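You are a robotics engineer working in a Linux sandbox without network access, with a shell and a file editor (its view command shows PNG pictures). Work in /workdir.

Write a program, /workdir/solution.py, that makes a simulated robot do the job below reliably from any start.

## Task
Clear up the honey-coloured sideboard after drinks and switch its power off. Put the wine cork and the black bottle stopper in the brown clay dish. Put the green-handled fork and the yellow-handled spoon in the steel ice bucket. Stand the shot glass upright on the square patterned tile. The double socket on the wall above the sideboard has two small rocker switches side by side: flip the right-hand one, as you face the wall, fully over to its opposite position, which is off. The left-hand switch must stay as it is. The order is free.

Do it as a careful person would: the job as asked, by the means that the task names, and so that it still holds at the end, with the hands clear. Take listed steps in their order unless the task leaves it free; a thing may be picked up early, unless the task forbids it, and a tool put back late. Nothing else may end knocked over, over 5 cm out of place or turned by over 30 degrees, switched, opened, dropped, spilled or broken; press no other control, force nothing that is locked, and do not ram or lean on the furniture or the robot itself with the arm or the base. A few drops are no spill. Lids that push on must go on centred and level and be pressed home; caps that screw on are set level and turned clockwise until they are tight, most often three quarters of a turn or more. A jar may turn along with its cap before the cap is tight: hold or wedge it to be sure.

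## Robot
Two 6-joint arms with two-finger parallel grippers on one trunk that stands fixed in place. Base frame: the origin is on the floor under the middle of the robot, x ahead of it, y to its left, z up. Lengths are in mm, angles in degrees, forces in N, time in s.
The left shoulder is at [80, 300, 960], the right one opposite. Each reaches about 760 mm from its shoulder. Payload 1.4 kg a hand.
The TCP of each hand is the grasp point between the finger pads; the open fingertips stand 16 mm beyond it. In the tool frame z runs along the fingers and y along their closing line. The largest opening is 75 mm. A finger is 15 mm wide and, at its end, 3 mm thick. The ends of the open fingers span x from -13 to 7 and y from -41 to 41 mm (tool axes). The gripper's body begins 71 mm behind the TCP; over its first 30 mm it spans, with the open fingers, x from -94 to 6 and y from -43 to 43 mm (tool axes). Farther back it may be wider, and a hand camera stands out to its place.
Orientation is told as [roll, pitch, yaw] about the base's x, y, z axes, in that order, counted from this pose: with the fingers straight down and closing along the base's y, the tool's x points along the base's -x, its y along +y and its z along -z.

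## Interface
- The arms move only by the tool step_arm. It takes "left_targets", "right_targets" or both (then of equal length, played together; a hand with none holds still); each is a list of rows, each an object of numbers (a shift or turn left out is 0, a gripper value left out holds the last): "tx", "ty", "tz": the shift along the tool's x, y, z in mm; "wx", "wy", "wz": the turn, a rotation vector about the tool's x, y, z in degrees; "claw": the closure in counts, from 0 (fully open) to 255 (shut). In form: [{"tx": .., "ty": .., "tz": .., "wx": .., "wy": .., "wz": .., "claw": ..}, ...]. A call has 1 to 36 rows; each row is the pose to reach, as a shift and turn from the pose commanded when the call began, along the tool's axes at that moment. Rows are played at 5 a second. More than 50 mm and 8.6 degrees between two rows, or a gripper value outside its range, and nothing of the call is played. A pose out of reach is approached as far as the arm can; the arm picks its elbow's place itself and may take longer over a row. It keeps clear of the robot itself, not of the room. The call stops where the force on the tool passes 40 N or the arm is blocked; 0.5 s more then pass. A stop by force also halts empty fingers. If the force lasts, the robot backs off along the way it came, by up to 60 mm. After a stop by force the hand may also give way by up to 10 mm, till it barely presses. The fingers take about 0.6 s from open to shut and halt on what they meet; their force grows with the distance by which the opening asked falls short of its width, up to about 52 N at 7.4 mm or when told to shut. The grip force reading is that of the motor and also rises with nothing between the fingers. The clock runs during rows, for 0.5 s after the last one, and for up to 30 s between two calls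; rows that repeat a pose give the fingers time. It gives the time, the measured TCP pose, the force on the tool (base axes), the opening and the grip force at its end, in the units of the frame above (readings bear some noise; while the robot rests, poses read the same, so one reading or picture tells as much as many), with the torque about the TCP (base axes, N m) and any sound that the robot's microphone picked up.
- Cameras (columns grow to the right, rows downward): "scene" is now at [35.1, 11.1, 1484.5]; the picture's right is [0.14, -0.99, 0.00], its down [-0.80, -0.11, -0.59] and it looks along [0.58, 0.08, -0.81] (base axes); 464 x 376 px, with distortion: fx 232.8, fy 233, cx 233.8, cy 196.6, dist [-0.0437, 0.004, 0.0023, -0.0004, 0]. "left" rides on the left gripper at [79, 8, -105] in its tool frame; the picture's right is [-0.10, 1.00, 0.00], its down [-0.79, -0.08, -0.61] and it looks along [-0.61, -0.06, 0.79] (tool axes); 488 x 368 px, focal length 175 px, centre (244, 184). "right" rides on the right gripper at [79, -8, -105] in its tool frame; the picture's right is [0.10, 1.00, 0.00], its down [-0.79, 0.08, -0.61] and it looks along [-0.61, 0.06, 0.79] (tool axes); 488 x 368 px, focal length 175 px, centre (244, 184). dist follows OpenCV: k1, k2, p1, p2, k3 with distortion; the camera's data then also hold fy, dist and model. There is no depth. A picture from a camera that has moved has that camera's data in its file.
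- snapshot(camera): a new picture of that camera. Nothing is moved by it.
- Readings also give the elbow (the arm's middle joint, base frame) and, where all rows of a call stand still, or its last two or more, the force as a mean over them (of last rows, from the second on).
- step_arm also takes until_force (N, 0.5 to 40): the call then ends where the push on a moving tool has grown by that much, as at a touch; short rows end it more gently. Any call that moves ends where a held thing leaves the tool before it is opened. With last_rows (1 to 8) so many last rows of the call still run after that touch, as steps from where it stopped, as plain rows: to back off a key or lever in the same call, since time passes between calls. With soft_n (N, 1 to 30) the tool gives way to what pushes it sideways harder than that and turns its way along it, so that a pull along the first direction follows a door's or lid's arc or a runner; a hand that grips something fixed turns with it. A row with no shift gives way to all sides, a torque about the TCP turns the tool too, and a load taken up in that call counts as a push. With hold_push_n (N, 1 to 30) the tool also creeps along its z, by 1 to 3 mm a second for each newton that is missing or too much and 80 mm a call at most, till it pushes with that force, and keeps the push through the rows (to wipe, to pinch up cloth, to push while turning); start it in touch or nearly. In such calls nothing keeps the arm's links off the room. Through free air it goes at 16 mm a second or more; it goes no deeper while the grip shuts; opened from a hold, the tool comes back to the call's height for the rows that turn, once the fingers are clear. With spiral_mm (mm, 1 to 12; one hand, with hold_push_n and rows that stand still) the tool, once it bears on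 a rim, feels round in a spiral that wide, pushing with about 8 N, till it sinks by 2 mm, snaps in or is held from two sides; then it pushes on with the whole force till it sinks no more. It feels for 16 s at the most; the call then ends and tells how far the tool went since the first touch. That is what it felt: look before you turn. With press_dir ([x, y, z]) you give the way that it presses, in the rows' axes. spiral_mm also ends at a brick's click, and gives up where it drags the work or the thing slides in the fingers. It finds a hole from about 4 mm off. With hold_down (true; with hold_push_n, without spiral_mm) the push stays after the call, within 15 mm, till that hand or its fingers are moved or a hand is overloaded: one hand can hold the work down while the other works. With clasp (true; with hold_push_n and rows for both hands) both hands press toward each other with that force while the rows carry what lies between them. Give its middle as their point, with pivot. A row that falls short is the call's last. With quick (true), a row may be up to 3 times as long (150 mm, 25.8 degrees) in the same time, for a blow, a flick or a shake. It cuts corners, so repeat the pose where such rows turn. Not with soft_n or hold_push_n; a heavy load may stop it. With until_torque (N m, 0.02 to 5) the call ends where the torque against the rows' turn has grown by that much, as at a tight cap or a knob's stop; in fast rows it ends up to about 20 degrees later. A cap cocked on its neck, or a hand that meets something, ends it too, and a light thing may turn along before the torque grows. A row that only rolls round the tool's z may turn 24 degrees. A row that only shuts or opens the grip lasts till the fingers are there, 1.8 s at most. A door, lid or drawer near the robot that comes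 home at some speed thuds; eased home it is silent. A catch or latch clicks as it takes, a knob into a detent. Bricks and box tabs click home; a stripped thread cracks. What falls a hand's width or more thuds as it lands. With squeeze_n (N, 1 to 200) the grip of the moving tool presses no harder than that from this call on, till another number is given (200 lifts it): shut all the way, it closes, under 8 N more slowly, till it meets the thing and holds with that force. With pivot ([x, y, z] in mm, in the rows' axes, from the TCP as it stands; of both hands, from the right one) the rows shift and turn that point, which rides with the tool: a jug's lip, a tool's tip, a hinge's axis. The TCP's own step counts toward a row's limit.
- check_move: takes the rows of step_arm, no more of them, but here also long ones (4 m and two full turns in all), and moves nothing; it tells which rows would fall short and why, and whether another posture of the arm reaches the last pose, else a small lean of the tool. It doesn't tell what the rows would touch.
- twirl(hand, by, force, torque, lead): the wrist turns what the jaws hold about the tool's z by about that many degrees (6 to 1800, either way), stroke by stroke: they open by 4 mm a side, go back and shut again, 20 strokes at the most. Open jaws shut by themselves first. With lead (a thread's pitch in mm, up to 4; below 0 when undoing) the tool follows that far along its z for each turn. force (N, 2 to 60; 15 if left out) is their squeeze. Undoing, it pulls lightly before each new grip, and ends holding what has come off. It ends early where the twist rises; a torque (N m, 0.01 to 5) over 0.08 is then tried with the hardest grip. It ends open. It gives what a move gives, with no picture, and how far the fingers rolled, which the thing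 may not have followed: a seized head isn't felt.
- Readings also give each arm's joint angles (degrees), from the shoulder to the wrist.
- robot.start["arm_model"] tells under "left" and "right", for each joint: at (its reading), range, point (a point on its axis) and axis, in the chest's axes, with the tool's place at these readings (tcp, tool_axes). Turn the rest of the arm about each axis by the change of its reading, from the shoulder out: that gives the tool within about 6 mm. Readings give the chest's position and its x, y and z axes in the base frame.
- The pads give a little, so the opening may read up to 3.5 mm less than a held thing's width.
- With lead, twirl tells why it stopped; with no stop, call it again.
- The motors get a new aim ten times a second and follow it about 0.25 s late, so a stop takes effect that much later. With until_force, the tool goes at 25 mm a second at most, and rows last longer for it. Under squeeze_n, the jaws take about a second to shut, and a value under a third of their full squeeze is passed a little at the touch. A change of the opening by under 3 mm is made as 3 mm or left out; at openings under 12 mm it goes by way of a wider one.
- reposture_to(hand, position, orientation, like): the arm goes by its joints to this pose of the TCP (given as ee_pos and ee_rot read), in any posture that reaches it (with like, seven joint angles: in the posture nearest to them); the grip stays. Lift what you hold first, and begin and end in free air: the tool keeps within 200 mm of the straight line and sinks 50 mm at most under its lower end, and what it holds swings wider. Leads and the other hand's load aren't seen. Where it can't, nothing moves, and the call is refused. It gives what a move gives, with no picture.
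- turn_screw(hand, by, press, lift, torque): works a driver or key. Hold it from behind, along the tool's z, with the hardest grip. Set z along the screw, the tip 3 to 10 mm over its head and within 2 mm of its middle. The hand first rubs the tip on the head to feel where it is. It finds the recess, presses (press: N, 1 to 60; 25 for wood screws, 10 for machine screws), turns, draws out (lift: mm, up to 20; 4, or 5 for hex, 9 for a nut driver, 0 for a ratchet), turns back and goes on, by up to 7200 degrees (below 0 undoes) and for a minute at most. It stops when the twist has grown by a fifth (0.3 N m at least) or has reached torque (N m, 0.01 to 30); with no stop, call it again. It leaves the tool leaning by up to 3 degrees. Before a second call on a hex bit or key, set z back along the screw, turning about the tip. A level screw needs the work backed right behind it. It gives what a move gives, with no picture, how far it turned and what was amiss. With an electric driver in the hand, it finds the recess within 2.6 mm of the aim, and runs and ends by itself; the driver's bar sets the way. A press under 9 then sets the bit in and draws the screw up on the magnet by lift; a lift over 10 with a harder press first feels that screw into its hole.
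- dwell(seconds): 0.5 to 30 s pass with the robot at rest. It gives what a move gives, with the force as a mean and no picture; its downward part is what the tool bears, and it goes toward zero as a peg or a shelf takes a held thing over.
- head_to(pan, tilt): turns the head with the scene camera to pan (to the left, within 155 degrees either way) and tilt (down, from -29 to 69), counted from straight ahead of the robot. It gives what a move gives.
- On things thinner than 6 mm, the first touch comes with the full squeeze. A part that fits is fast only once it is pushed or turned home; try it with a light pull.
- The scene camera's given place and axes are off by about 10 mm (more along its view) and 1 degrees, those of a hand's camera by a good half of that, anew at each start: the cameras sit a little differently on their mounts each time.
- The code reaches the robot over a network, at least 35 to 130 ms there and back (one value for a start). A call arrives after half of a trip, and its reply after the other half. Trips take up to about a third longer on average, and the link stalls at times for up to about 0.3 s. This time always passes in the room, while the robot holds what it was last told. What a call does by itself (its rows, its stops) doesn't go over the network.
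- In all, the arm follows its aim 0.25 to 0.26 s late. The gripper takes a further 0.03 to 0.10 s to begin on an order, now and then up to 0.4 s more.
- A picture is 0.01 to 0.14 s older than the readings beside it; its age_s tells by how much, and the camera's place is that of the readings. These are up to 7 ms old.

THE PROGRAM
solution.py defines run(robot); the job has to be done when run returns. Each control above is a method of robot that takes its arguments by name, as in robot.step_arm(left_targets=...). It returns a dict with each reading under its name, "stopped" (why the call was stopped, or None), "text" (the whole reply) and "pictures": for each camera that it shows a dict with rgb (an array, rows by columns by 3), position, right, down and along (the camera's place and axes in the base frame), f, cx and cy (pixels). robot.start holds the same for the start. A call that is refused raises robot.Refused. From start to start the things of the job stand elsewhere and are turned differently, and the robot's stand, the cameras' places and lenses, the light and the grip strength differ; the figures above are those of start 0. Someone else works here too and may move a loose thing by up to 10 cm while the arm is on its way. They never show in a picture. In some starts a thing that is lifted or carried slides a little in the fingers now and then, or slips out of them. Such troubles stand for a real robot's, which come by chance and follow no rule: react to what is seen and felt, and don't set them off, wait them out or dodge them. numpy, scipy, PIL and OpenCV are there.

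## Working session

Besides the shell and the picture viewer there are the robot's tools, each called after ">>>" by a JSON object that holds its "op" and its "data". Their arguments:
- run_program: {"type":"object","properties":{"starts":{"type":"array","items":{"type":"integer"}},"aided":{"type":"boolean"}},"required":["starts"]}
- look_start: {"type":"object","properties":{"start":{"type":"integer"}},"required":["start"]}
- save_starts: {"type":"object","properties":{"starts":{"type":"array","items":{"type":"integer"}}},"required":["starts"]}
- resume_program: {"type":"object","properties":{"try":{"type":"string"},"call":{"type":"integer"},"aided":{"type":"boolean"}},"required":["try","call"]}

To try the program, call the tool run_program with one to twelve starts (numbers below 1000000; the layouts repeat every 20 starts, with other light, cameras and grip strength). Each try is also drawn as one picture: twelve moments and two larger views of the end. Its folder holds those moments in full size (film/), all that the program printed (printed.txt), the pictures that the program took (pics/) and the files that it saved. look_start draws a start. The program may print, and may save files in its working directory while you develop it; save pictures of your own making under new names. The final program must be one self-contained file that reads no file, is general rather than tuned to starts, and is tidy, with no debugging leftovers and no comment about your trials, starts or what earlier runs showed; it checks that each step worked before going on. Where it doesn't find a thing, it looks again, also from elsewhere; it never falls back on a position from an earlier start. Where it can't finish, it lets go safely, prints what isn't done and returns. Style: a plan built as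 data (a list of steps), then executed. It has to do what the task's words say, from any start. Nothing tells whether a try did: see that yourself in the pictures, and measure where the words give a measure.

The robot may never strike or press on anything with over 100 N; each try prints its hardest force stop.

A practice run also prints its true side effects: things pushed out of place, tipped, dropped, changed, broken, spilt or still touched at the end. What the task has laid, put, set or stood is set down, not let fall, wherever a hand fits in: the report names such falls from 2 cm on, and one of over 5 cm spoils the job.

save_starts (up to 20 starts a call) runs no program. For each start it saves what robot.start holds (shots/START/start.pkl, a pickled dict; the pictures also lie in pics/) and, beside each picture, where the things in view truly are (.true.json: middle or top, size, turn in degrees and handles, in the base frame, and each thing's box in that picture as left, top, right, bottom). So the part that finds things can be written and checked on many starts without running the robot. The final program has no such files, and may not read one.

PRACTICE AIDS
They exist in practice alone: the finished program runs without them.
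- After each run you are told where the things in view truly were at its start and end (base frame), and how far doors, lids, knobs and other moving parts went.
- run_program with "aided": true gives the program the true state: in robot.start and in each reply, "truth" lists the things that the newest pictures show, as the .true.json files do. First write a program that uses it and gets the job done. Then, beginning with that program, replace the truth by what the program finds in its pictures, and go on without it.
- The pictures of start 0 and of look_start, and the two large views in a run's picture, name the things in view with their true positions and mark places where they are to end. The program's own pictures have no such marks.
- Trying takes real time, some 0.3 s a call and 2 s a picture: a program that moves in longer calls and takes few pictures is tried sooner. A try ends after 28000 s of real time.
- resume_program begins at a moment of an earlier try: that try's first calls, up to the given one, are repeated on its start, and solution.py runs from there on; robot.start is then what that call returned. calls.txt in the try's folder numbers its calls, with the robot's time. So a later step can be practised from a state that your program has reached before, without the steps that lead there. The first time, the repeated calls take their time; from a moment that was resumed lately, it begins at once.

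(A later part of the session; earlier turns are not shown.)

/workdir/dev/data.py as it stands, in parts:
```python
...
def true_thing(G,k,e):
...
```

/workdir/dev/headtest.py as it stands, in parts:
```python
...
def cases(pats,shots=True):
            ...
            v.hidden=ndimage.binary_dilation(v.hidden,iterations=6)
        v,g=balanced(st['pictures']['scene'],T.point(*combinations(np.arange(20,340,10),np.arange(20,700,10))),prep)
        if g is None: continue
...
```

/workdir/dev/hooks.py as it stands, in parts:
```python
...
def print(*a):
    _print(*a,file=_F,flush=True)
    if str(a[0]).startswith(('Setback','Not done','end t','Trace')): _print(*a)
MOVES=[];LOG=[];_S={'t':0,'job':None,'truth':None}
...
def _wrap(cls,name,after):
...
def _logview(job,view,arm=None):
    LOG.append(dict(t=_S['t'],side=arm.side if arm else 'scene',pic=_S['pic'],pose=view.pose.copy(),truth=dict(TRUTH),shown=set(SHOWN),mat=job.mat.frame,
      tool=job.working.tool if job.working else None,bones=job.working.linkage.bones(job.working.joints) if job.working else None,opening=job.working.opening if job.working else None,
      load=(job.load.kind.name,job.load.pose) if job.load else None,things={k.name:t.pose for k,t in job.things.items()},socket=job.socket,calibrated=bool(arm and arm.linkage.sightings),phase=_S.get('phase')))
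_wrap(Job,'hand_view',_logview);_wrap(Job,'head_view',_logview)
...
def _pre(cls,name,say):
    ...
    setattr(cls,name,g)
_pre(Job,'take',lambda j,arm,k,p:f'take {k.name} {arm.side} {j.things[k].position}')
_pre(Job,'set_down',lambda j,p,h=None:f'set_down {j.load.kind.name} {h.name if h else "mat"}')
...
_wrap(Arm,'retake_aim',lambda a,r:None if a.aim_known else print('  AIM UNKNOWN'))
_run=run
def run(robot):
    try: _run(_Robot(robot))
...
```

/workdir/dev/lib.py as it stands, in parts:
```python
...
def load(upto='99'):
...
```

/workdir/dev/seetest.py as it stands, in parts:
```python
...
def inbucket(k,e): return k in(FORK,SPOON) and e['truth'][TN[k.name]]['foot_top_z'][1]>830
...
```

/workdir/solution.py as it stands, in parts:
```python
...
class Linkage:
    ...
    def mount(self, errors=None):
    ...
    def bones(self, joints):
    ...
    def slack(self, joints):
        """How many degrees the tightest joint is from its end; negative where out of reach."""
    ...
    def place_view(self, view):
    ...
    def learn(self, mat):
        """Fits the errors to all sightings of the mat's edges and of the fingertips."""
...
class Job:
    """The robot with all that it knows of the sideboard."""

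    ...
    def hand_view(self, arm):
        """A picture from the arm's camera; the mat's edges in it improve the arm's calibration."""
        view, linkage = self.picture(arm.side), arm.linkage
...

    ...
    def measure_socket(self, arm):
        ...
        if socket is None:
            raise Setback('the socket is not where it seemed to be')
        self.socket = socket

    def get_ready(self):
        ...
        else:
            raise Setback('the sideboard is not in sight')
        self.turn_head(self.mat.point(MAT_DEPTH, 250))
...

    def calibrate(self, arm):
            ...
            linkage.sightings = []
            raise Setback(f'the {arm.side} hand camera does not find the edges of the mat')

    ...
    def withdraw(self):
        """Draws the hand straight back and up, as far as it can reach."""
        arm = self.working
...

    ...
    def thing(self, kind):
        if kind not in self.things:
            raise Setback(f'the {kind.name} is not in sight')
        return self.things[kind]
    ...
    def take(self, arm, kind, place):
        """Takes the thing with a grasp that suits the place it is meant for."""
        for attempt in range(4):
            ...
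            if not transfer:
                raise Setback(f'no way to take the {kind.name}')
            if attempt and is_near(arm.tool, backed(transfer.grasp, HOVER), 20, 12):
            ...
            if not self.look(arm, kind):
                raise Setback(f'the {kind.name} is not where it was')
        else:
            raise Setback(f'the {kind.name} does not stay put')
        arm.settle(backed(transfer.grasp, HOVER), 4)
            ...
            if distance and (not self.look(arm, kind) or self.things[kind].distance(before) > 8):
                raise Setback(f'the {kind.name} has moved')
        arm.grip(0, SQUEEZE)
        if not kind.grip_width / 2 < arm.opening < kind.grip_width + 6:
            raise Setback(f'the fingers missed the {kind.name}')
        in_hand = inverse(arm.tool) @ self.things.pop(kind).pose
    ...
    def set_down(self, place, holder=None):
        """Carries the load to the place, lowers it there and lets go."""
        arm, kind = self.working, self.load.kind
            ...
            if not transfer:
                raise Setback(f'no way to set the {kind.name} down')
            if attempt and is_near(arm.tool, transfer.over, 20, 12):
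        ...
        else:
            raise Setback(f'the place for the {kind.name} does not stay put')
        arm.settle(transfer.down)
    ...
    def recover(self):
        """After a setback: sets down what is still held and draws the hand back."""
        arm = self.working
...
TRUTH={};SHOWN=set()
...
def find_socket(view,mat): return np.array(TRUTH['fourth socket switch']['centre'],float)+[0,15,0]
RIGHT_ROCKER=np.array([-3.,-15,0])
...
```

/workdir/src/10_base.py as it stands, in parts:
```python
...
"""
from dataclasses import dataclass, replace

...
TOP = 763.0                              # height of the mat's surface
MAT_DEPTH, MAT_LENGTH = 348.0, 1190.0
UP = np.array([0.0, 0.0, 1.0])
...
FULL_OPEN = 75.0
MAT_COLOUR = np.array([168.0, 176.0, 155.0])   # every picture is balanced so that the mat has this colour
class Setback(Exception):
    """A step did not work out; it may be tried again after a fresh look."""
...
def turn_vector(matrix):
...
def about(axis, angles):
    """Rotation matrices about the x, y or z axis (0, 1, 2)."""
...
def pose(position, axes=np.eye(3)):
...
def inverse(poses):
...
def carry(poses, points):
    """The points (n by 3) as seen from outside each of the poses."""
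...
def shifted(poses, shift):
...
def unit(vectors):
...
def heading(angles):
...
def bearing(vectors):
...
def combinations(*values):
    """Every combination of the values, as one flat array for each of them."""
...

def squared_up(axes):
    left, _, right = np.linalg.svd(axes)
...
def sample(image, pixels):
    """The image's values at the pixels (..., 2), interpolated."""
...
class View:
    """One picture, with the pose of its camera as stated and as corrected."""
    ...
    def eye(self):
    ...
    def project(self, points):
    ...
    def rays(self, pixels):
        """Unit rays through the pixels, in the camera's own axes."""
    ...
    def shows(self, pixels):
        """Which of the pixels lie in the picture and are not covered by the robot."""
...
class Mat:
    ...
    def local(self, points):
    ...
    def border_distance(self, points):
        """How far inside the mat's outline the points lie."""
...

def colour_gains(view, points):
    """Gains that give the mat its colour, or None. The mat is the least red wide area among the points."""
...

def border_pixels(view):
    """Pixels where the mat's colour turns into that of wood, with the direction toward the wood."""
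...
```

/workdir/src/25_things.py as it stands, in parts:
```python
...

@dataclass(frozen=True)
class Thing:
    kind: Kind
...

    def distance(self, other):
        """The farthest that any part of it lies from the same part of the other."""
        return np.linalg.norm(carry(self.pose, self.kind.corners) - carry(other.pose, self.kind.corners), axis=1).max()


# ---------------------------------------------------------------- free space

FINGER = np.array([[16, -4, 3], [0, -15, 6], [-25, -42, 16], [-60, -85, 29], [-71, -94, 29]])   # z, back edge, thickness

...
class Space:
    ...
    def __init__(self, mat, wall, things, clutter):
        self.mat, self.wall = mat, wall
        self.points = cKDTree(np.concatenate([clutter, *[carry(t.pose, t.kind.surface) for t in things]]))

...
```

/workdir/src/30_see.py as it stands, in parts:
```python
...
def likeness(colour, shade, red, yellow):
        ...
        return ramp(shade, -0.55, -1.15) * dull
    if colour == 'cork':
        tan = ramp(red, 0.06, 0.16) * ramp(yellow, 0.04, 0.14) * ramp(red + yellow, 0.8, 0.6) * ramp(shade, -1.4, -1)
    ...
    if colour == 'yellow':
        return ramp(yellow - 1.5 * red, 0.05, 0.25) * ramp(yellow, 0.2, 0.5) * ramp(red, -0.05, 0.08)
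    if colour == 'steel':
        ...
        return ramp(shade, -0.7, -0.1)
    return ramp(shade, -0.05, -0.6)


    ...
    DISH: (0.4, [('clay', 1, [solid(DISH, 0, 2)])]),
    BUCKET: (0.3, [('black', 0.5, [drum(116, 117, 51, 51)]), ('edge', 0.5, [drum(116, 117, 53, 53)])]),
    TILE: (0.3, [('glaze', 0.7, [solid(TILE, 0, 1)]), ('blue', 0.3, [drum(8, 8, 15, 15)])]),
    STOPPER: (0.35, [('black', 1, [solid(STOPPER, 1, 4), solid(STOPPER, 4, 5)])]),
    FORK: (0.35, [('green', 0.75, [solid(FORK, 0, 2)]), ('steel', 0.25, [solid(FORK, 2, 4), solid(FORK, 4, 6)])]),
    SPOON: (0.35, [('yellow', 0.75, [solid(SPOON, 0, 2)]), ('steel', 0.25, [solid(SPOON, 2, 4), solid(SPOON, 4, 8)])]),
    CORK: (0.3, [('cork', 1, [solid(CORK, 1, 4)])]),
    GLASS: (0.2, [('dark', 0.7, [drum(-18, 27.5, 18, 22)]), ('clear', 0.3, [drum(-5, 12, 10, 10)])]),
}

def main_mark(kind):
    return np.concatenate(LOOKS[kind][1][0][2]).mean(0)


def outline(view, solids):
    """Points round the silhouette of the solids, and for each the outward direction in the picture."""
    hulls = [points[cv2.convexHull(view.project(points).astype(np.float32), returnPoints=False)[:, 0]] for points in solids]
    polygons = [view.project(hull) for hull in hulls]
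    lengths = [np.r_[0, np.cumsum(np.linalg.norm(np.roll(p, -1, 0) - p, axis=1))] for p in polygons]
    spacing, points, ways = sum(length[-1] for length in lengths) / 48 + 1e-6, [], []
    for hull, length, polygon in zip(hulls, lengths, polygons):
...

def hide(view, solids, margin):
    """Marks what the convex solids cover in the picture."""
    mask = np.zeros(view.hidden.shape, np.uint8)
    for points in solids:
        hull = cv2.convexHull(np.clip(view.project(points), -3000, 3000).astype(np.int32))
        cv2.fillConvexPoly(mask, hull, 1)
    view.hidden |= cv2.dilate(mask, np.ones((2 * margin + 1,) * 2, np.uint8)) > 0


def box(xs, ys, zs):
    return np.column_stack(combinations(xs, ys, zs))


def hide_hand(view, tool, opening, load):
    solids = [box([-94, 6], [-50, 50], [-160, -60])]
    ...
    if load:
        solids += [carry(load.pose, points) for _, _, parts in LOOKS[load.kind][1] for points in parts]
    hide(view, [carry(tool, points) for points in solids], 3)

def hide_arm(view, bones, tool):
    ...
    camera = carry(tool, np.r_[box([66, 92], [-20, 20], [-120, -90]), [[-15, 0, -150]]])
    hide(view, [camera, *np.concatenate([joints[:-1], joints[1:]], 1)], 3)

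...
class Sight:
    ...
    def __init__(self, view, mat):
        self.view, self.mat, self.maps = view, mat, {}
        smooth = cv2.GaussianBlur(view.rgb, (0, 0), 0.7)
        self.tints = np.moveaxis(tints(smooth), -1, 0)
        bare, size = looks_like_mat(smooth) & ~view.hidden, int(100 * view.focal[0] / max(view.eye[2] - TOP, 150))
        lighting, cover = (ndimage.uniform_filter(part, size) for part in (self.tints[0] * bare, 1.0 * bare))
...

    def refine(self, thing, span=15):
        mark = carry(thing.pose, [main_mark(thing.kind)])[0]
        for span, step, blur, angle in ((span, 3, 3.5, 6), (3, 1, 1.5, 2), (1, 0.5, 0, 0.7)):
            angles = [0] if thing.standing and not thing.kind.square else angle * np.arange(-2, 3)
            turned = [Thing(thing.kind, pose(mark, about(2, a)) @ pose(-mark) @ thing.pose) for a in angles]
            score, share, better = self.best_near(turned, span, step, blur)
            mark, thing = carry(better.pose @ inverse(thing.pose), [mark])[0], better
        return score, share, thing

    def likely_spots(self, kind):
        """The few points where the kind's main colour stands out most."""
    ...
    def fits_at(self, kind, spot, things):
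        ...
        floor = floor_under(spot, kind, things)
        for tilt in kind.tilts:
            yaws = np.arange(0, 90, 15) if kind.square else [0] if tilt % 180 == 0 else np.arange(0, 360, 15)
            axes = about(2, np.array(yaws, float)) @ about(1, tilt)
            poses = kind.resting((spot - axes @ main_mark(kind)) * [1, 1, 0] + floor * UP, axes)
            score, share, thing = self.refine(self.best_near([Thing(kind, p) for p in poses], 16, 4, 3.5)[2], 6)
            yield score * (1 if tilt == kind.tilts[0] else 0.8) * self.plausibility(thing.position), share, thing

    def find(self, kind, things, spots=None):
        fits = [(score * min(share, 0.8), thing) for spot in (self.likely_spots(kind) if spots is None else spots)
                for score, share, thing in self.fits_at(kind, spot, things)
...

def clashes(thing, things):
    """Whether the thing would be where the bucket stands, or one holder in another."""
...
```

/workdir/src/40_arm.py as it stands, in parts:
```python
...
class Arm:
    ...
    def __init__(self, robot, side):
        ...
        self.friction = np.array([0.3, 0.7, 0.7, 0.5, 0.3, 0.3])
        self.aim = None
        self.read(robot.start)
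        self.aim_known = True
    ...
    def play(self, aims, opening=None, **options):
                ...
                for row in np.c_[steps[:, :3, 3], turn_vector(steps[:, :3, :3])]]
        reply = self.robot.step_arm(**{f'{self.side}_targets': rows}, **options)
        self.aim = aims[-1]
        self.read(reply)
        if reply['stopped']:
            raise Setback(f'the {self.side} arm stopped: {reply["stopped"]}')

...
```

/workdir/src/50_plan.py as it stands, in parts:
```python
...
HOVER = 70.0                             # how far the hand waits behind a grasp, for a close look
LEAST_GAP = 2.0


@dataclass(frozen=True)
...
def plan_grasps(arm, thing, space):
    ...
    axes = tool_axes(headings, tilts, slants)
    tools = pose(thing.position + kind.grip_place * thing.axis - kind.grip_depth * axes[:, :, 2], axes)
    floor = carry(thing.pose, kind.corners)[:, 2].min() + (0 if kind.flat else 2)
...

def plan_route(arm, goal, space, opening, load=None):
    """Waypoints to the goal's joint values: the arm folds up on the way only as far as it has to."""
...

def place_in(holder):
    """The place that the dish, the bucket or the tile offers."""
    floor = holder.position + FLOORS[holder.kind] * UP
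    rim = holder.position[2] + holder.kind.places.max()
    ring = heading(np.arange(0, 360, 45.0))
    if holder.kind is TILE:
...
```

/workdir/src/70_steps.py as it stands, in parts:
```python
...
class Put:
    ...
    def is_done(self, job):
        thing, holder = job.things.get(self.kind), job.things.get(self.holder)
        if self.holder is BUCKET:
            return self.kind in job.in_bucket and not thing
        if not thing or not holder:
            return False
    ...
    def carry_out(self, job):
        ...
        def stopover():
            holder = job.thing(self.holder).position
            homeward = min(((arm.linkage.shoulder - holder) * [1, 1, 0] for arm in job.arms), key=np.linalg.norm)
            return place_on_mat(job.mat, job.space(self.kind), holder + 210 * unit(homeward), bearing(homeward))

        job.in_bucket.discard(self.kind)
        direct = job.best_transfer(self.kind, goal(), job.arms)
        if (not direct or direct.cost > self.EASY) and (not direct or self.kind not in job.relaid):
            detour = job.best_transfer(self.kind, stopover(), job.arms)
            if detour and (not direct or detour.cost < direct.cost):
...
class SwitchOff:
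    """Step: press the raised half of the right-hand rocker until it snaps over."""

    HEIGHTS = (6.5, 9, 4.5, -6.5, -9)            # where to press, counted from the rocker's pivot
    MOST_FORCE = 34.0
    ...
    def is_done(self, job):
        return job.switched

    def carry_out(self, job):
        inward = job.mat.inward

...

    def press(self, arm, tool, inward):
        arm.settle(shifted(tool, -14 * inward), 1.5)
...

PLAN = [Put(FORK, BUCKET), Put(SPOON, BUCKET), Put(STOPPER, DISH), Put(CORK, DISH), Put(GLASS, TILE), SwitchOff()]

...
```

View /workdir/view/m.png

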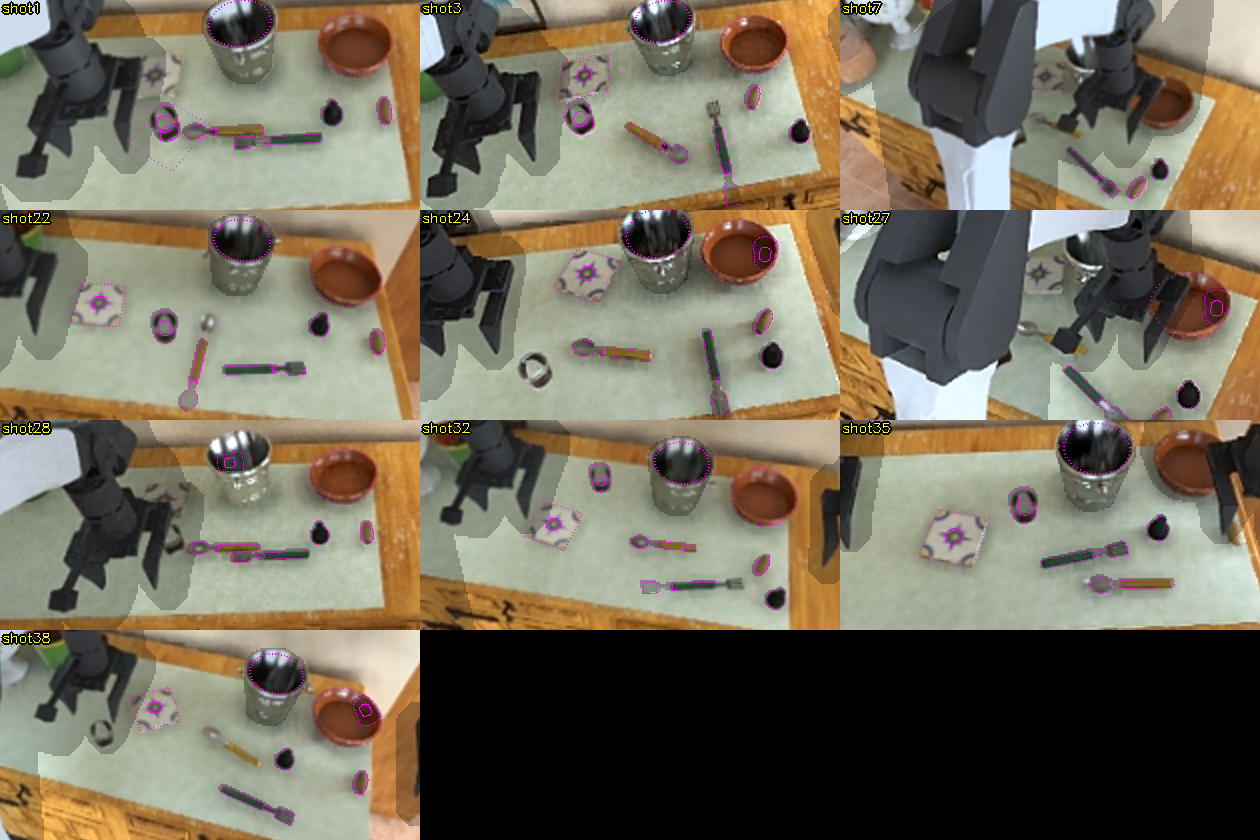

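```bash
cd /workdir && python3 - <<'E'
p='/workdir/src/30_see.py';s=open(p).read()
s=s.replace('''        for tilt in kind.tilts:
            yaws = np.arange(0, 90, 15) if kind.square else [0] if tilt % 180 == 0 else np.arange(0, 360, 15)
            axes = about(2, np.array(yaws, float)) @ about(1, tilt)
            poses = kind.resting((spot - axes @ main_mark(kind)) * [1, 1, 0] + floor * UP, axes)
            score, share, thing = self.refine(self.best_near([Thing(kind, p) for p in poses], 16, 4, 3.5)[2], 6)
            yield score * (1 if tilt == kind.tilts[0] else 0.8) * self.plausibility(thing.position), share, thing
''','''        for tilt in kind.tilts:
            yaws = np.arange(0, 90, 15) if kind.square else [0] if tilt % 180 == 0 else np.arange(0, 360, 15)
            axes = about(2, np.array(yaws, float)) @ about(1, tilt)
            poses = kind.resting((spot - axes @ main_mark(kind)) * [1, 1, 0] + floor * UP, axes)
            rough = self.best_near([Thing(kind, p) for p in poses], 16, 4, 3.5)[2]
            for angle in (0, 180)[:1 + kind.flat]:
                score, share, thing = self.refine(turned(rough, angle), 6)
                yield score * (1 if tilt == kind.tilts[0] else 0.8) * self.plausibility(thing.position), share, thing
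''')
a=s.index("    def refine(");b=s.index("    def likely_spots")
s=s[:a]+'''    def refine(self, thing, span=15):
        for span, step, blur, angle in ((span, 3, 3.5, 6), (3, 1, 1.5, 2), (1, 0.5, 0, 0.7)):
            angles = [0] if thing.standing and not thing.kind.square else angle * np.arange(-2, 3)
            score, share, thing = self.best_near([turned(thing, angle) for angle in angles], span, step, blur)
        return score, share, thing

'''+s[b:]
s=s.replace('''def main_mark(kind):
    return np.concatenate(LOOKS[kind][1][0][2]).mean(0)
''','''def main_mark(kind):
    points = np.concatenate(LOOKS[kind][1][0][2])
    return (points.min(0) + points.max(0)) / 2


def turned(thing, angle):
    """The thing turned about the vertical through its main mark."""
    mark = carry(thing.pose, [main_mark(thing.kind)])[0]
    return Thing(thing.kind, pose(mark, about(2, angle)) @ pose(-mark) @ thing.pose)
''')
s=s.replace("    return ramp(shade, -0.05, -0.6)\n","    return ramp(shade, -0.05, -0.6) * dull\n",1) if 0 else s
open(p,'w').write(s)
E
cd dev && cat > t4.py <<'E'
from headtest import *
P=lambda x:np.percentile(x,[0,5,25,50,75,95,100],axis=0).T.round(2).tolist()
D={}
for i,v,mat,e in cases(['004*','005*']):
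    S=Sight(v,mat)
    for k in (DISH,BUCKET,TILE,SPOON):
        tr=true_thing(G,k,e)
        if tr is None or inbucket(k,e) or S.scores(tr,np.zeros((1,3)),0)[1][0]<.95: continue
        sc,sh,t=S.refine(tr,6)
        if k is SPOON:
            px=v.project(carry(t.pose,box([0],[0],np.arange(-52,2,5))));c=np.median([sample(x,px) for x in S.tints],1);D.setdefault('spoon tint',[]).append([*c,c[2]-1.5*c[1],c[2]-c[1]])
            if i=='shot38':print(c)
        else:
            F=[f[0] for sp in S.likely_spots(k) for f in S.fits_at(k,sp,{}) if f[1]>.45 and np.linalg.norm(f[2].position-tr.position)>40]
            parts=[]
            L=LOOKS[k]
            for m in L[1]: LOOKS[k]=(L[0],[m]);parts.append(S.scores(t,np.zeros((1,3)),0)[0][0]/m[1])
            LOOKS[k]=L;D.setdefault(k.name,[]).append([sc,max(F,default=0),*parts])
            if i=='shot28' and k is BUCKET:print(sc,parts,[np.linalg.norm((sp-tr.position)[:2]).round() for sp in S.likely_spots(k)])
for k,x in D.items(): print(k,*P(x),sep='\n   ')
E
python3 t4.py
```

```text
0.2939836908388249 [np.float64(0.30395713448524475), np.float64(0.2837943615803344)] [np.float64(25.0), np.float64(674.0), np.float64(250.0)]
[-0.44  0.22  0.49]
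clay dish
   [0.54, 0.58, 0.66, 0.72, 0.75, 0.81, 0.83]
   [0.0, 0.0, 0.0, 0.0, 0.14, 0.17, 0.18]
   [0.54, 0.58, 0.66, 0.72, 0.75, 0.81, 0.83]
ice bucket
   [0.29, 0.34, 0.39, 0.41, 0.43, 0.45, 0.49]
   [0.0, 0.0, 0.0, 0.21, 0.26, 0.31, 0.49]
   [0.3, 0.39, 0.44, 0.47, 0.48, 0.53, 0.58]
   [0.25, 0.28, 0.33, 0.35, 0.36, 0.4, 0.43]
tile
   [0.55, 0.64, 0.73, 0.76, 0.8, 0.81, 0.82]
   [0.15, 0.17, 0.23, 0.26, 0.28, 0.3, 0.3]
   [0.64, 0.64, 0.72, 0.78, 0.81, 0.83, 0.84]
   [0.14, 0.61, 0.68, 0.74, 0.77, 0.82, 0.84]
spoon tint
   [-0.49, -0.48, -0.42, -0.37, -0.34, -0.25, -0.22]
   [0.18, 0.2, 0.22, 0.23, 0.24, 0.26, 0.26]
   [0.4, 0.49, 0.6, 0.66, 0.7, 0.8, 0.88]
   [0.12, 0.17, 0.28, 0.31, 0.35, 0.44, 0.51]
   [0.21, 0.28, 0.38, 0.42, 0.47, 0.57, 0.63]
```

```bash
cd /workdir && python3 - <<'E'
p='/workdir/src/30_see.py';s=open(p).read()
s=s.replace("ramp(yellow - 1.5 * red, 0.05, 0.25)","ramp(yellow - 1.5 * red, 0.04, 0.18)")
s=s.replace("""    if colour == 'cork':""","""    if colour == 'dim':
        return ramp(shade, -0.2, -0.9) * dull
    if colour == 'cork':""")
s=s.replace("BUCKET: (0.3, [('black', 0.5,","BUCKET: (0.27, [('dim', 0.5,").replace("TILE: (0.3,","TILE: (0.35,").replace("CORK: (0.3,","CORK: (0.4,").replace("STOPPER: (0.35,","STOPPER: (0.4,").replace("GLASS: (0.2,","GLASS: (0.23,")
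s=s.replace('''    for points in solids:
        hull = cv2.convexHull(np.clip(view.project(points), -3000, 3000).astype(np.int32))
        cv2.fillConvexPoly(mask, hull, 1)
    view.hidden |= cv2.dilate(mask, np.ones((2 * margin + 1,) * 2, np.uint8)) > 0
''','''    for points in solids:
        pixels = view.project(points[(points - view.eye) @ view.pose[:3, 2] > 0])
        if len(pixels):
            cv2.fillConvexPoly(mask, cv2.convexHull(np.rint(np.clip(pixels, -3000, 3000)).astype(np.int32)), 1)
    return cv2.dilate(mask, np.ones((2 * margin + 1,) * 2, np.uint8)) > 0
''')
s=s.replace('''def hide(view, solids, margin):
    """Marks what the convex solids cover in the picture."""''','''def silhouette(view, solids, margin=0):
    """The pixels that the convex solids cover."""''')
s=s.replace("    hide(view, [carry(tool, points) for points in solids], 3)","    view.hidden |= silhouette(view, [carry(tool, points) for points in solids], 3)")
s=s.replace("    hide(view, [camera, *np.concatenate([joints[:-1], joints[1:]], 1)], 3)","    view.hidden |= silhouette(view, [camera, *np.concatenate([joints[:-1], joints[1:]], 1)], 6)")
s=s.replace("        solids += [carry(load.pose, points) for _, _, parts in LOOKS[load.kind][1] for points in parts]\n","        solids += body(load)\n")
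s=s.replace('''def turned(thing''','''def body(thing):
    """The thing as convex solids."""
    if thing.kind is BUCKET:
        return [carry(thing.pose, drum(0, 117, 40, 58))]
    return [carry(thing.pose, points) for _, _, solids in LOOKS[thing.kind][1] for points in solids]


def turned(thing''')
a=s.index("    def find(self");b=s.index("def clashes")
s=s[:a]+'''    def find(self, kind, things):
        """The best fit of the kind anywhere in the view, or None; the place where it was last seen is favoured."""
        spots, fits, last = list(self.likely_spots(kind)), [], things.get(kind)
        if last and self.share(last) > 0.3:
            mark = carry(last.pose, [main_mark(kind)])[0]
            spots = [mark] + [spot for spot in spots if np.linalg.norm(spot - mark) > 10]
        for spot in spots:
            for score, share, thing in self.fits_at(kind, spot, things):
                if last and thing.distance(last) < 10:
                    score *= 1.25
                if score >= LOOKS[kind][0] and share > 0.45 and not clashes(thing, things):
                    fits.append((score * min(share, 0.8), thing))
        return max(fits, key=lambda fit: fit[0])[1] if fits else None

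    def follow(self, thing):
        """The thing measured anew close to where it is thought to be, or None."""
        if self.share(thing) > 0.3:
            score, share, thing = self.refine(thing)
            return thing if score >= 0.85 * LOOKS[thing.kind][0] and share > 0.4 else None

    def share(self, thing):
        return self.scores(thing, np.zeros((1, 3)), 0)[1][0]

    def shows_well(self, thing):
        """Whether the view is a close one from well above the thing."""
        way = self.view.eye - carry(thing.pose, [main_mark(thing.kind)])[0]
        return np.linalg.norm(way) < 400 and unit(way)[2] > 0.48 and self.share(thing) > 0.7

    def measure(self, things, sought=(), followed=()):
        """The things that this view shows: the sought kinds anywhere, the others near where they were."""
        seen = {}
        for kind in KINDS:
            known = things | seen
            if kind is GLASS and DISH in known:
                self.view.hidden |= silhouette(self.view, body(known[DISH]), 1)
            thing = None
            if kind in sought:
                thing = self.find(kind, known)
            elif kind in things and (kind in followed or self.shows_well(things[kind])):
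                thing = self.follow(things[kind])
            if thing:
                seen[kind] = thing
            if kind not in (DISH, TILE) and (thing or (kind in things and kind not in sought)):
                self.view.hidden |= silhouette(self.view, body(thing or things[kind]))
        return seen

    def cutlery_in(self, bucket):
        """The kinds of cutlery whose handles show in the bucket's opening."""
        opening = silhouette(self.view, [carry(bucket.pose, drum(116, 117, 50, 50))]) & self.clear
        pixel_area = (np.linalg.norm(bucket.position + 117 * UP - self.view.eye) / self.view.focal[0]) ** 2
        return {kind for kind in (FORK, SPOON) if (self.map(LOOKS[kind][1][0][0])[opening] > 0.6).sum() * pixel_area > 120}

    def find_clutter(self, things):
        """Columns of points over each group of large objects on the mat that are not among the things."""
        pixels = self.view.project(self.cells)
        shade, red, yellow = (sample(tint, pixels) for tint in self.tints)
        explained = silhouette(self.view, [carry(thing.pose, thing.kind.corners) for thing in things.values()])
        counted = self.view.shows(pixels) & (self.mat.border_distance(self.cells) > 4) & ~sample(explained, pixels)
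        foreign = counted & ((shade > 0.25) | (shade < -0.7) | (np.abs(red) > 0.075) | (np.abs(yellow) > 0.14))
        area, filled = (ndimage.uniform_filter(1.0 * mask, 19) for mask in (counted, foreign))
        large = foreign & ndimage.maximum_filter((area > 0.65) & (filled > 0.8 * area), 23)
        labels, count = ndimage.label(ndimage.maximum_filter(large, 21))
        groups = []
        for label in range(1, count + 1):
            hull = cv2.convexHull(np.argwhere(large & (labels == label))[:, ::-1].astype(np.int32))
            base = self.cells[::3, ::3][cv2.fillConvexPoly(np.zeros(labels.shape), hull, 1)[::3, ::3] > 0]
            groups.append(np.concatenate([base + height * UP for height in np.linspace(0, CLUTTER_HEIGHT, 11)]))
        return groups


'''+s[b:]
s=s.replace("        self.view, self.mat, self.maps = view, mat, {}\n","        self.view, self.mat, self.maps, self.clear = view, mat, {}, ~view.hidden\n")
s=s.replace("looks_like_mat(smooth) & ~view.hidden, int","looks_like_mat(smooth) & self.clear, int")
s=s.replace('''def box(xs, ys, zs):
    return np.column_stack(combinations(xs, ys, zs))


''','')
open(p,'w').write(s)

p='/workdir/src/10_base.py';s=open(p).read()
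s=s.replace('''def squared_up(''','''def box(xs, ys, zs):
    return np.column_stack(combinations(xs, ys, zs))


def squared_up(''')
a=s.index("def colour_gains");b=s.index("def border_pixels")
s=s[:a]+'''class ColourBalance:
    """Gives the mat the same colour in all pictures of one camera, whose cast stays while its exposure varies."""

    def __init__(self):
        self.history = []

    def apply(self, view, points):
        """The mat is the least red wide area among the points."""
        pixels = view.project(points)
        colours = sample(cv2.GaussianBlur(view.rgb, (0, 0), 1.5), pixels[view.shows(pixels)])
        colours = colours[(colours.min(1) > 60) & (colours.max(1) < 250)]
        if len(colours) >= 60:
            hues = tints(colours)[:, 1:]
            low, high = np.percentile(hues[:, 0], [8, 25])
            hue = np.median(hues[(hues[:, 0] >= low) & (hues[:, 0] <= high)], 0)
            alike = (np.abs(hues - hue) < [0.05, 0.09]).all(1)
            if alike.sum() >= 40:
                self.history.append(np.log(MAT_COLOUR / np.median(colours[alike], 0)))
        if self.history:
            usual = np.median(self.history, 0)
            view.rgb *= np.exp(self.history[-1] if np.ptp(self.history[-1] - usual) < 0.07 else usual)


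'''+s[b:]
open(p,'w').write(s)

p='/workdir/src/25_things.py';s=open(p).read()
a=s.index("    def distance(self, other):");b=s.index("# ---------------------------------------------------------------- free space")
s=s[:a]+'''    def distance(self, other):
        """How far the ends of its axis lie from those of the other."""
        ends = [[0, 0, self.kind.places.min()], [0, 0, self.kind.places.max()]]
        own, others = carry(self.pose, ends), carry(other.pose, ends)
        return min(np.linalg.norm(own - others[::way], axis=1).max() for way in (1, -1)[:1 + (self.kind is CORK)])


'''+s[b:]
s=s.replace("np.concatenate([clutter, *[carry(t.pose, t.kind.surface) for t in things]])","np.concatenate([np.zeros((0, 3)), *clutter, *[carry(t.pose, t.kind.surface) for t in things]])")
open(p,'w').write(s)

p='/workdir/src/40_arm.py';s=open(p).read()
s=s.replace('''        reply = self.robot.step_arm(**{f'{self.side}_targets': rows}, **options)
''','''        try:
            reply = self.robot.step_arm(**{f'{self.side}_targets': rows}, **options)
        except self.robot.Refused as refusal:
            raise Setback(f'a move was refused: {refusal}') from refusal
''')
s=s.replace("        self.aim = None\n","        self.aim, self.calibrated, self.balance = None, False, ColourBalance()\n")
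open(p,'w').write(s)

p='/workdir/src/50_plan.py';s=open(p).read()
s=s.replace("pose(thing.position + kind.grip_place * thing.axis - kind.grip_depth * axes[:, :, 2], axes)","pose(thing.position + kind.grip_place * thing.axis - axes @ [PAD_MIDDLE, 0, kind.grip_depth], axes)")
s=s.replace("LEAST_GAP = 2.0\n","LEAST_GAP = 2.0\nPAD_MIDDLE = -2.0                        # along the tool's x\n")
s=s.replace('''def plan_route(''','''def plan_lookout(arm, point, space, opening, load=None):
    """The cost and the tool pose from which the hand's camera looks steeply down on the point, past the fingers."""
    tilts, rolls, distances, asides = combinations(np.arange(0, 56, 10), np.arange(-135, 136, 45), [180, 220, 260, 320],
                                                   [-0.35, 0.35])
    axes = tool_axes(bearing(point - arm.linkage.shoulder), tilts, 0) @ about(2, rolls)
    sights = unit(np.c_[np.full_like(asides, -0.3), asides, np.ones_like(asides)])
    tools = pose(point - (axes @ (arm.linkage.mount()[:3, 3] + distances[:, None] * sights)[..., None])[..., 0], axes)
    joints, costs = reach_cost(arm, tools[:, None])
    costs += within(tilt_of(-(axes @ sights[..., None])[..., 0]), 58, 25) + (distances / 220) ** 2
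    costs += (load is not None) * (rolls / 30) ** 2
    fit = np.isfinite(costs)
    if fit.any():
        balls = arm.balls(joints[fit, 0], opening, load)
        costs[fit] += gap_cost(np.minimum(space.gap_to_things(balls), space.gap_to_room(balls)) - 15)
    return costs.min(), tools[costs.argmin()]


def plan_route(''')
open(p,'w').write(s)
E
cat > src/60_job.py <<'E'


# ---------------------------------------------------------------- looking, taking and setting down

# Hand poses from which an arm is calibrated: swing, reach, height, tilt, wrist yaw and roll.
CALIBRATION_POSES = [(10, 340, 200, 5, 0, 0), (-10, 400, 190, 20, 0, 90), (10, 420, 220, 35, -20, 55),
                     (0, 450, 200, 45, 0, 0), (-10, 420, 220, 35, 20, -55), (10, 400, 190, 20, 0, -90),
                     (-12, 350, 180, 0, 18, -30), (12, 440, 190, 25, -18, 30)]
SQUEEZE = 20.0


def is_near(tool, other, distance, angle):
    step = inverse(tool) @ other
    return np.linalg.norm(step[:3, 3]) < distance and np.linalg.norm(turn_vector(step[:3, :3])) < angle


class Job:
    """The robot with all that it knows of the sideboard."""

    def __init__(self, robot):
        self.robot = robot
        self.arms = [Arm(robot, side) for side in ('left', 'right')]
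        self.head_correction, self.head_balance = np.eye(4), ColourBalance()
        self.mat, self.socket, self.things, self.clutter = None, None, {}, []
        self.in_bucket, self.relaid = set(), set()
        self.raised_half, self.signs_of_flip = 0, 0
        self.working, self.load = None, None           # the arm that is out, and the thing in its tool's frame

    @property
    def ready_arms(self):
        return [arm for arm in self.arms if arm.calibrated]

    # ---- looking

    def picture(self, camera):
        return View(self.robot.snapshot(camera=camera)['pictures'][camera])

    def mat_points(self):
        if self.mat is None:
            return box(np.arange(350, 750, 10), np.arange(-300, 700, 10), [TOP])
        return self.mat.point(*combinations(np.arange(20, MAT_DEPTH - 10, 8), np.arange(20, MAT_LENGTH / 2, 8)))

    def head_view(self):
        view, arm = self.picture('scene'), self.working
        view.pose = view.stated @ self.head_correction
        if arm:
            hide_hand(view, arm.tool, arm.opening, self.load)
            hide_arm(view, arm.linkage.bones(arm.joints), arm.tool)
        self.head_balance.apply(view, self.mat_points())
        return view

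    def turn_head(self, point):
        way = point - self.robot.start['pictures']['scene']['position']
        self.robot.head_to(pan=float(bearing(way)), tilt=float(tilt_of(unit(way)) - 90))

    def hand_view(self, arm):
        """A picture from the arm's camera; the mat's edges in it improve the arm's calibration."""
        view, linkage = self.picture(arm.side), arm.linkage
        view.joints = arm.joints
        linkage.place_view(view)
        hide_hand(view, arm.tool, arm.opening, self.load)
        arm.balance.apply(view, self.mat_points())
        if arm.calibrated:
            linkage.sightings += [(view.joints, *sighting) for sighting in self.mat.sight_edges(view, 1.5)]
            linkage.learn(self.mat)
            linkage.place_view(view)
        return view

    def look(self, view, sought=(), followed=()):
        """Brings what is known of the things up to date with the view; gives those that it shows."""
        view.hidden |= silhouette(view, self.clutter, 2)
        sight = Sight(view, self.mat)
        seen = sight.measure(self.things, sought, followed)
        self.things.update(seen)
        self.in_bucket -= set(seen)
        if BUCKET in seen:
            self.in_bucket |= sight.cutlery_in(seen[BUCKET]) - set(self.things) - {self.load and self.load.kind}
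        return seen

    def survey(self):
        """With the hands out of the way, looks for everything anew."""
        self.park()
        view = self.head_view()
        sight = Sight(copy.deepcopy(view), self.mat)
        self.clutter = sight.find_clutter(self.things | sight.measure(self.things, FLOORS))
        self.look(view, KINDS)

    def look_down_on(self, point, sought):
        """Looks for the kinds with a hand's camera from above the point; gives the things seen."""
        arms = [self.working] if self.load else self.ready_arms
        plans = [(*plan_lookout(arm, point, self.space(), arm.opening, self.load_balls()), arm) for arm in arms]
        cost, tool, arm = min(plans, key=lambda plan: plan[0] - (plan[2] is self.working))
        if not np.isfinite(cost):
            return {}
        self.travel(arm, tool)
        return self.look(self.hand_view(arm), sought)

    def search(self, kind, holder):
        """Looks from above for a thing that the head camera misses: in its holder first, then all over the mat."""
        points = list(self.mat.point(*combinations([110, 260], np.arange(60, 700, 190))))
        if holder in self.things:
            points.insert(0, rim_of(self.things[holder]))
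        for point in points:
            if kind in self.things or kind in self.in_bucket:
                return
            self.look_down_on(point, [kind])

    def find_sideboard(self):
        """Tucks the arms away and finds the mat, turning the head if need be."""
        for arm in self.arms:
            arm.move([TUCKED, arm.parked], opening=FULL_OPEN)
        for pan, tilt in ((5, 50), (25, 45), (-15, 45), (45, 50), (-35, 50)):
            self.robot.head_to(pan=pan, tilt=tilt)
            view = self.head_view()
            self.mat = find_mat(view)
            if self.mat:
                self.turn_head(self.mat.point(MAT_DEPTH, 250))
                self.head_correction = head_correction([view, self.head_view()], self.mat)
                self.socket = find_socket(self.head_view(), self.mat)
                return
        raise Setback('the sideboard is not in sight')

    def search_socket(self):
        for along in (0, -300, 300, 600):
            if self.socket is None:
                self.turn_head(self.mat.point(MAT_DEPTH, along, 250))
                self.socket = find_socket(self.head_view(), self.mat)
                self.turn_head(self.mat.point(MAT_DEPTH, 250))
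        if self.socket is None:
            raise Setback('the socket is not in sight')

    def look_at_socket(self, arm):
        """Measures the socket anew and tells which half of the right-hand rocker stands out."""
        view = self.hand_view(arm)
        socket = find_pin_holes(view, self.mat, self.socket)
        if socket is None:
            raise Setback('the socket is not where it seemed to be')
        self.socket = socket
        return raised_half(view, self.mat, socket)

    def calibrate(self, arm):
        linkage, views = arm.linkage, []
        middle = bearing(self.mat.point(120, 170) - linkage.shoulder)
        for swing, reach, height, tilt, yaw, roll in CALIBRATION_POSES:
            spot = linkage.shoulder * [1, 1, 0] + reach * heading(middle + swing) + (TOP + height) * UP
            tool = pose(spot, tool_axes(middle + swing, tilt, yaw) @ about(2, roll))
            if linkage.slack(linkage.joints(tool)) > 2:
                self.travel(arm, tool, FULL_OPEN)
                views.append(self.hand_view(arm))
        tips = find_fingertips(views, views[0].project(carry(linkage.tool(views[0].joints), linkage.SIGHTED_TIPS)))
        linkage.tips = None if tips is None else views[0].rays(tips)
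        for tolerance in (9, 2):
            linkage.sightings = []
            for view in views:
                linkage.place_view(view)
                linkage.sightings += [(view.joints, *sighting) for sighting in self.mat.sight_edges(view, tolerance)]
            linkage.learn(self.mat)
        arm.calibrated = len(linkage.sightings) >= 16
        if not arm.calibrated:
            raise Setback(f'the {arm.side} hand camera does not find the edges of the mat')

    # ---- moving

    def space(self, without=None):
        wall = MAT_DEPTH + 60 if self.socket is None else self.mat.local(self.socket)[0]
        return Space(self.mat, wall, [thing for thing in self.things.values() if thing.kind is not without], self.clutter)

    def load_balls(self):
        return self.load and placed_balls(self.load.pose, thing_balls(self.load.kind))

    def travel(self, arm, tool, opening=None):
        if self.working is not arm:
            self.park()
        self.working = arm
        route = plan_route(arm, arm.linkage.joints(tool), self.space(), max(opening or 0, arm.opening), self.load_balls())
        arm.move(route, STEADY if self.load else BRISK, opening)
        self.check_hold()

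    def park(self):
        arm = self.working
        if arm:
            arm.move(plan_route(arm, arm.parked, self.space(), arm.opening))
            self.working = None
            arm.retake_aim()

    def withdraw(self):
        """Draws the hand straight back and up, as far as it can reach."""
        arm = self.working
        for away in (lambda tool: backed(tool, 30), lambda tool: shifted(tool, 35 * UP)):
            if arm.linkage.slack(arm.linkage.joints(away(arm.tool))) > 0:
                arm.glide(away(arm.tool), STEADY)

    # ---- taking and setting down

    def thing(self, kind):
        if kind not in self.things:
            raise Setback(f'the {kind.name} is not in sight')
        return self.things[kind]

    def lose(self, kind):
        self.things.pop(kind, None)
        return Setback(f'the {kind.name} is not where it was')

    def best_transfer(self, kind, place, arms):
        thing, transfers = self.thing(kind), []
        for arm in arms:
            transfers.append(plan_transfer(arm, kind, plan_grasps(arm, thing, self.space()), place, self.space(kind)))
        return min(filter(None, transfers), key=lambda transfer: transfer.cost, default=None)

    def approach(self, arm, kind, place):
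        """Brings the open hand behind the thing, following it if it has been moved; gives the transfer that suits."""
        for attempt in range(5):
            transfer = self.best_transfer(kind, place(), [arm])
            if not transfer:
                raise Setback(f'no way to take the {kind.name}')
            if attempt and is_near(arm.tool, backed(transfer.grasp, HOVER), 20, 16):
                return transfer
            self.travel(arm, backed(transfer.grasp, HOVER), open_width(kind))
            if kind not in self.look(self.hand_view(arm), [kind]):
                raise self.lose(kind)
        raise Setback(f'the {kind.name} does not stay put')

    def take(self, arm, kind, place):
        """Takes the thing with a grasp that suits the place it is meant for."""
        transfer = self.approach(arm, kind, place)
        before = self.things[kind]
        arm.settle(backed(transfer.grasp, HOVER), 4)
        arm.settle(backed(transfer.grasp, 30))
        if kind not in self.look(self.hand_view(arm), followed=[kind]) or self.things[kind].distance(before) > 10:
            raise Setback(f'the {kind.name} has moved')
        arm.settle(self.things[kind].pose @ inverse(transfer.in_hand))
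        arm.grip(0, SQUEEZE)
        in_hand = inverse(arm.tool) @ self.things.pop(kind).pose
        if not kind.grip_width / 2 < arm.opening < kind.grip_width + 6:
            raise Setback(f'the fingers missed the {kind.name}')
        self.load = Thing(kind, shifted(transfer.in_hand, (in_hand - transfer.in_hand)[:3, 3] * [1, 0, 1]))
        arm.glide(shifted(arm.tool, 35 * UP))
        self.check_hold()

    def check_hold(self):
        if self.load and self.working.opening < self.load.kind.grip_width / 3:
            kind, self.load = self.load.kind, None
            raise Setback(f'the {kind.name} slipped out')

    def stays_put(self, holder):
        """Makes sure, with a full hand, where the dish or the tile is; tells whether it has stayed where it was."""
        before = self.thing(holder)
        if not (holder in self.look(self.hand_view(self.working), followed=[holder])
                or holder in self.look(self.head_view(), [holder])
                or holder in self.look_down_on(rim_of(before), [holder])):
            raise self.lose(holder)
        return self.things[holder].distance(before) < 8

    def set_down(self, place, holder=None):
        """Carries the load to the place, lowers it there and lets go."""
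        arm, kind = self.working, self.load.kind
        if holder is BUCKET and BUCKET not in self.look_down_on(rim_of(self.thing(BUCKET)), [BUCKET]):
            raise self.lose(BUCKET)
        for _ in range(4):
            transfer = plan_transfer(arm, kind, Grasps(arm.tool[None], self.load.pose[None], np.zeros(1)), place(), self.space())
            if not transfer:
                raise Setback(f'no way to set the {kind.name} down')
            self.travel(arm, transfer.over)
            if holder in (None, BUCKET):
                break
            before = self.thing(holder).position
            if self.stays_put(holder) and is_near(arm.tool, transfer.over, 20, 12):
                shift = self.things[holder].position - before
                transfer = replace(transfer, over=shifted(transfer.over, shift), down=shifted(transfer.down, shift))
                break
        else:
            raise Setback(f'the place for the {kind.name} does not stay put')
        arm.settle(transfer.over, 3)
        self.check_hold()
        arm.settle(transfer.down)
        self.check_hold()
        arm.grip(release_width(kind))
        self.load = None
        if holder is not BUCKET:
            self.things[kind] = Thing(kind, arm.tool @ transfer.in_hand)
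        arm.glide(backed(arm.tool, 55))
        if holder is not BUCKET and kind not in self.look(self.hand_view(arm), [kind]):
            del self.things[kind]

    def recover(self):
        """After a setback: sets down what is still held and draws the hand back."""
        arm = self.working
        if arm and self.load and arm.opening > self.load.kind.grip_width / 3:
            self.set_down(lambda: place_on_mat(self.mat, self.space(), arm.tool[:3, 3]))
        elif arm:
            self.load = None
            if arm.opening < 50:
                arm.grip(max(arm.opening + 14, 30))
            self.withdraw()
E
python3 - <<'E'
p='/workdir/src/10_base.py';s=open(p).read()
s=s.replace("from dataclasses","import copy\nfrom dataclasses");open(p,'w').write(s)
p='/workdir/src/50_plan.py';s=open(p).read()
s=s.replace('''def place_in(holder):''','''def rim_of(holder):
    return holder.position + holder.kind.places.max() * UP


def place_in(holder):''').replace("    rim = holder.position[2] + holder.kind.places.max()\n","    rim = rim_of(holder)[2]\n");open(p,'w').write(s)
p='/workdir/src/70_steps.py';s=open(p).read()
s=s.replace('''@dataclass(frozen=True)
class Put:''','''class FindSideboard:
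    """Step: find the mat, on which all measuring rests."""

    def __str__(self):
        return 'find the sideboard'

    def is_done(self, job):
        return job.mat is not None

    def carry_out(self, job):
        job.find_sideboard()


@dataclass(frozen=True)
class Calibrate:
    """Step: learn how far an arm and its camera truly are from their readings."""
    arm: int

    def __str__(self):
        return f'calibrate the {("left", "right")[self.arm]} arm'

    def is_done(self, job):
        return job.arms[self.arm].calibrated

    def carry_out(self, job):
        job.calibrate(job.arms[self.arm])


@dataclass(frozen=True)
class Put:''')
s=s.replace("            return self.kind in job.in_bucket and not thing\n","            return self.kind in job.in_bucket\n")
s=s.replace('''        job.in_bucket.discard(self.kind)
        direct = job.best_transfer(self.kind, goal(), job.arms)''','''        job.search(self.holder, self.holder)
        job.search(self.kind, self.holder)
        if self.is_done(job):
            return
        direct = job.best_transfer(self.kind, goal(), job.ready_arms)''')
s=s.replace("stopover(), job.arms)","stopover(), job.ready_arms)").replace("for arm in job.arms), key","for arm in job.ready_arms), key")
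s=s.replace('''        if self.holder is BUCKET:
            job.in_bucket.add(self.kind)
''','''        if self.holder is BUCKET:
            job.look_down_on(rim_of(job.thing(BUCKET)), [BUCKET])
''')
s=s.replace("HEIGHTS = (6.5, 9, 4.5, -6.5, -9)            # where","HEIGHTS = (6.5, 9, 4.5)            # where")
s=s.replace('''    """Step: press the raised half of the right-hand rocker until it snaps over."""''','''    """Step: press the raised half of the right-hand rocker. A click and a changed look are signs that it flipped."""''')
s=s.replace("        return job.switched\n","        return job.signs_of_flip >= 2\n")
a=s.index("        inward = job.mat.inward");b=s.index("    def press(")
s=s[:a]+'''        job.search_socket()
        inward = job.mat.inward

        def plan(arm, height):
            return plan_press(arm, job.socket + job.mat.frame[:3, :3] @ RIGHT_ROCKER + height * UP, inward, job.space())

        def look_from(distance, height):
            cost, tool = plan(arm, height)
            if not np.isfinite(cost):
                raise Setback('the switch is out of reach')
            aimed_at = job.socket
            job.travel(arm, shifted(tool, -distance * inward), 0)
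            return job.look_at_socket(arm), shifted(tool, job.socket - aimed_at)

        arm = min(job.ready_arms, key=lambda arm: plan(arm, 0)[0])
        halves = [look_from(distance, 0)[0] for distance in (HOVER + 20, HOVER - 10, 35)]
        if not job.signs_of_flip:
            job.raised_half = np.median(halves)
        for height in self.HEIGHTS:
            tool = look_from(30, height * job.raised_half)[1]
            job.signs_of_flip += self.press(arm, tool, inward)
            arm.glide(shifted(tool, -35 * inward))
            job.signs_of_flip += job.look_at_socket(arm) != job.raised_half
            if self.is_done(job):
                return
        raise Setback('the switch does not flip')

'''+s[b:]
a=s.index("PLAN = [")
s=s[:a]+'''PLAN = [FindSideboard(), Calibrate(0), Calibrate(1), Put(FORK, BUCKET), Put(SPOON, BUCKET), Put(STOPPER, DISH),
        Put(CORK, DISH), Put(GLASS, TILE), SwitchOff()]
ROUNDS, TRIES = 3, 3


def succeeds(action, *arguments):
    try:
        action(*arguments)
    except Setback as setback:
        print(f'Setback: {setback}')
        return False
    return True


def attempt(job, step):
    """Tries the step, then leaves the hands empty and clear and takes a fresh look at everything."""
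    went_well = succeeds(step.carry_out, job)
    for _ in range(TRIES):
        if job.mat is None or ((went_well or succeeds(job.recover)) and succeeds(job.survey)):
            return
        went_well = False


def can_start(job, step):
    if isinstance(step, FindSideboard):
        return True
    return job.mat is not None if isinstance(step, Calibrate) else bool(job.ready_arms)


def run(robot):
    job = Job(robot)
    for step in PLAN * ROUNDS:
        for _ in range(TRIES):
            if can_start(job, step) and not step.is_done(job):
                attempt(job, step)
    for step in PLAN:
        if not step.is_done(job):
            print(f'Not done: {step}')
'''
open(p,'w').write(s)

p='/workdir/dev/hooks.py';s=open(p).read()
s=s.replace("mat=job.mat.frame,","mat=job.mat.frame if job.mat else None,hidden=np.packbits(view.hidden),gain=view.rgb.mean((0,1))/_S['pic']['rgb'].mean((0,1)),clutter=[c[::7] for c in job.clutter],")
s=s.replace("calibrated=bool(arm and arm.linkage.sightings)","calibrated=bool(arm and arm.calibrated)")
s=s.replace("_run=run\n",'''_TN={'wine cork':'wine cork','bottle stopper':'bottle stopper','fork':'tapas fork','spoon':'coffee spoon','shot glass':'shot glass','clay dish':'clay cazuela','ice bucket':'ice bucket','tile':'tile coaster'}
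def _looked(job,seen,view,sought=(),followed=()):
    LOG[-1].update(seen={k.name:t.pose for k,t in seen.items()},sought=[k.name for k in sought],followed=[k.name for k in followed]);o=[]
    m=TRUTH.get('green table protector')
    for k,t in seen.items():
        tr=TRUTH.get(_TN[k.name])
        if tr and m:
            d=job.mat.local(t.position)[:2]-(np.array(tr['centre'][:2])-m['centre'][:2]+[174,595]);o.append(f'{k.name[-4:]} {d[0]:.0f},{d[1]:.0f}')
        else: o.append(f'{k.name[-4:]} {t.position[0]:.0f},{t.position[1]:.0f}')
    print(f"  {_S['t']:.0f} #{len(LOG)-1}",LOG[-1]['side'],' | '.join(o),'MISSING' if set([*sought,*followed])-set(seen)-job.in_bucket else '',*[k.name for k in [*sought,*followed] if k not in seen and k not in job.in_bucket],'in:',*[k.name for k in job.in_bucket])
_wrap(Job,'look',_looked)
_wrap(Job,'look_at_socket',lambda j,r,a:print(f"  {_S['t']:.0f} #{len(LOG)-1} socket",j.mat.local(j.socket),r,TRUTH.get('fourth socket switch',{}).get('now')))
_pre(Job,'look_down_on',lambda j,p,s:f'lookout {p}')
_pre(Job,'survey',lambda j:'survey')
_run=run
''')
s=s.replace("_pre(Job,'take',lambda j,arm,k,p:f'take {k.name} {arm.side} {j.things[k].position}')","_pre(Job,'take',lambda j,arm,k,p:f'take {k.name} {arm.side} {j.things[k].position}')")
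s=s.replace("    if str(a[0]).startswith(('Setback','Not done','end t','Trace')): _print(*a)","    if str(a[0]).startswith(('Setback','Not done','end t','Trace')): _print(int(_S['t']),*a)")
open(p,'w').write(s)
E
./build.sh dev && python3 -m pyflakes solution.py 2>/dev/null | head
```

```text
1834 solution.py
```

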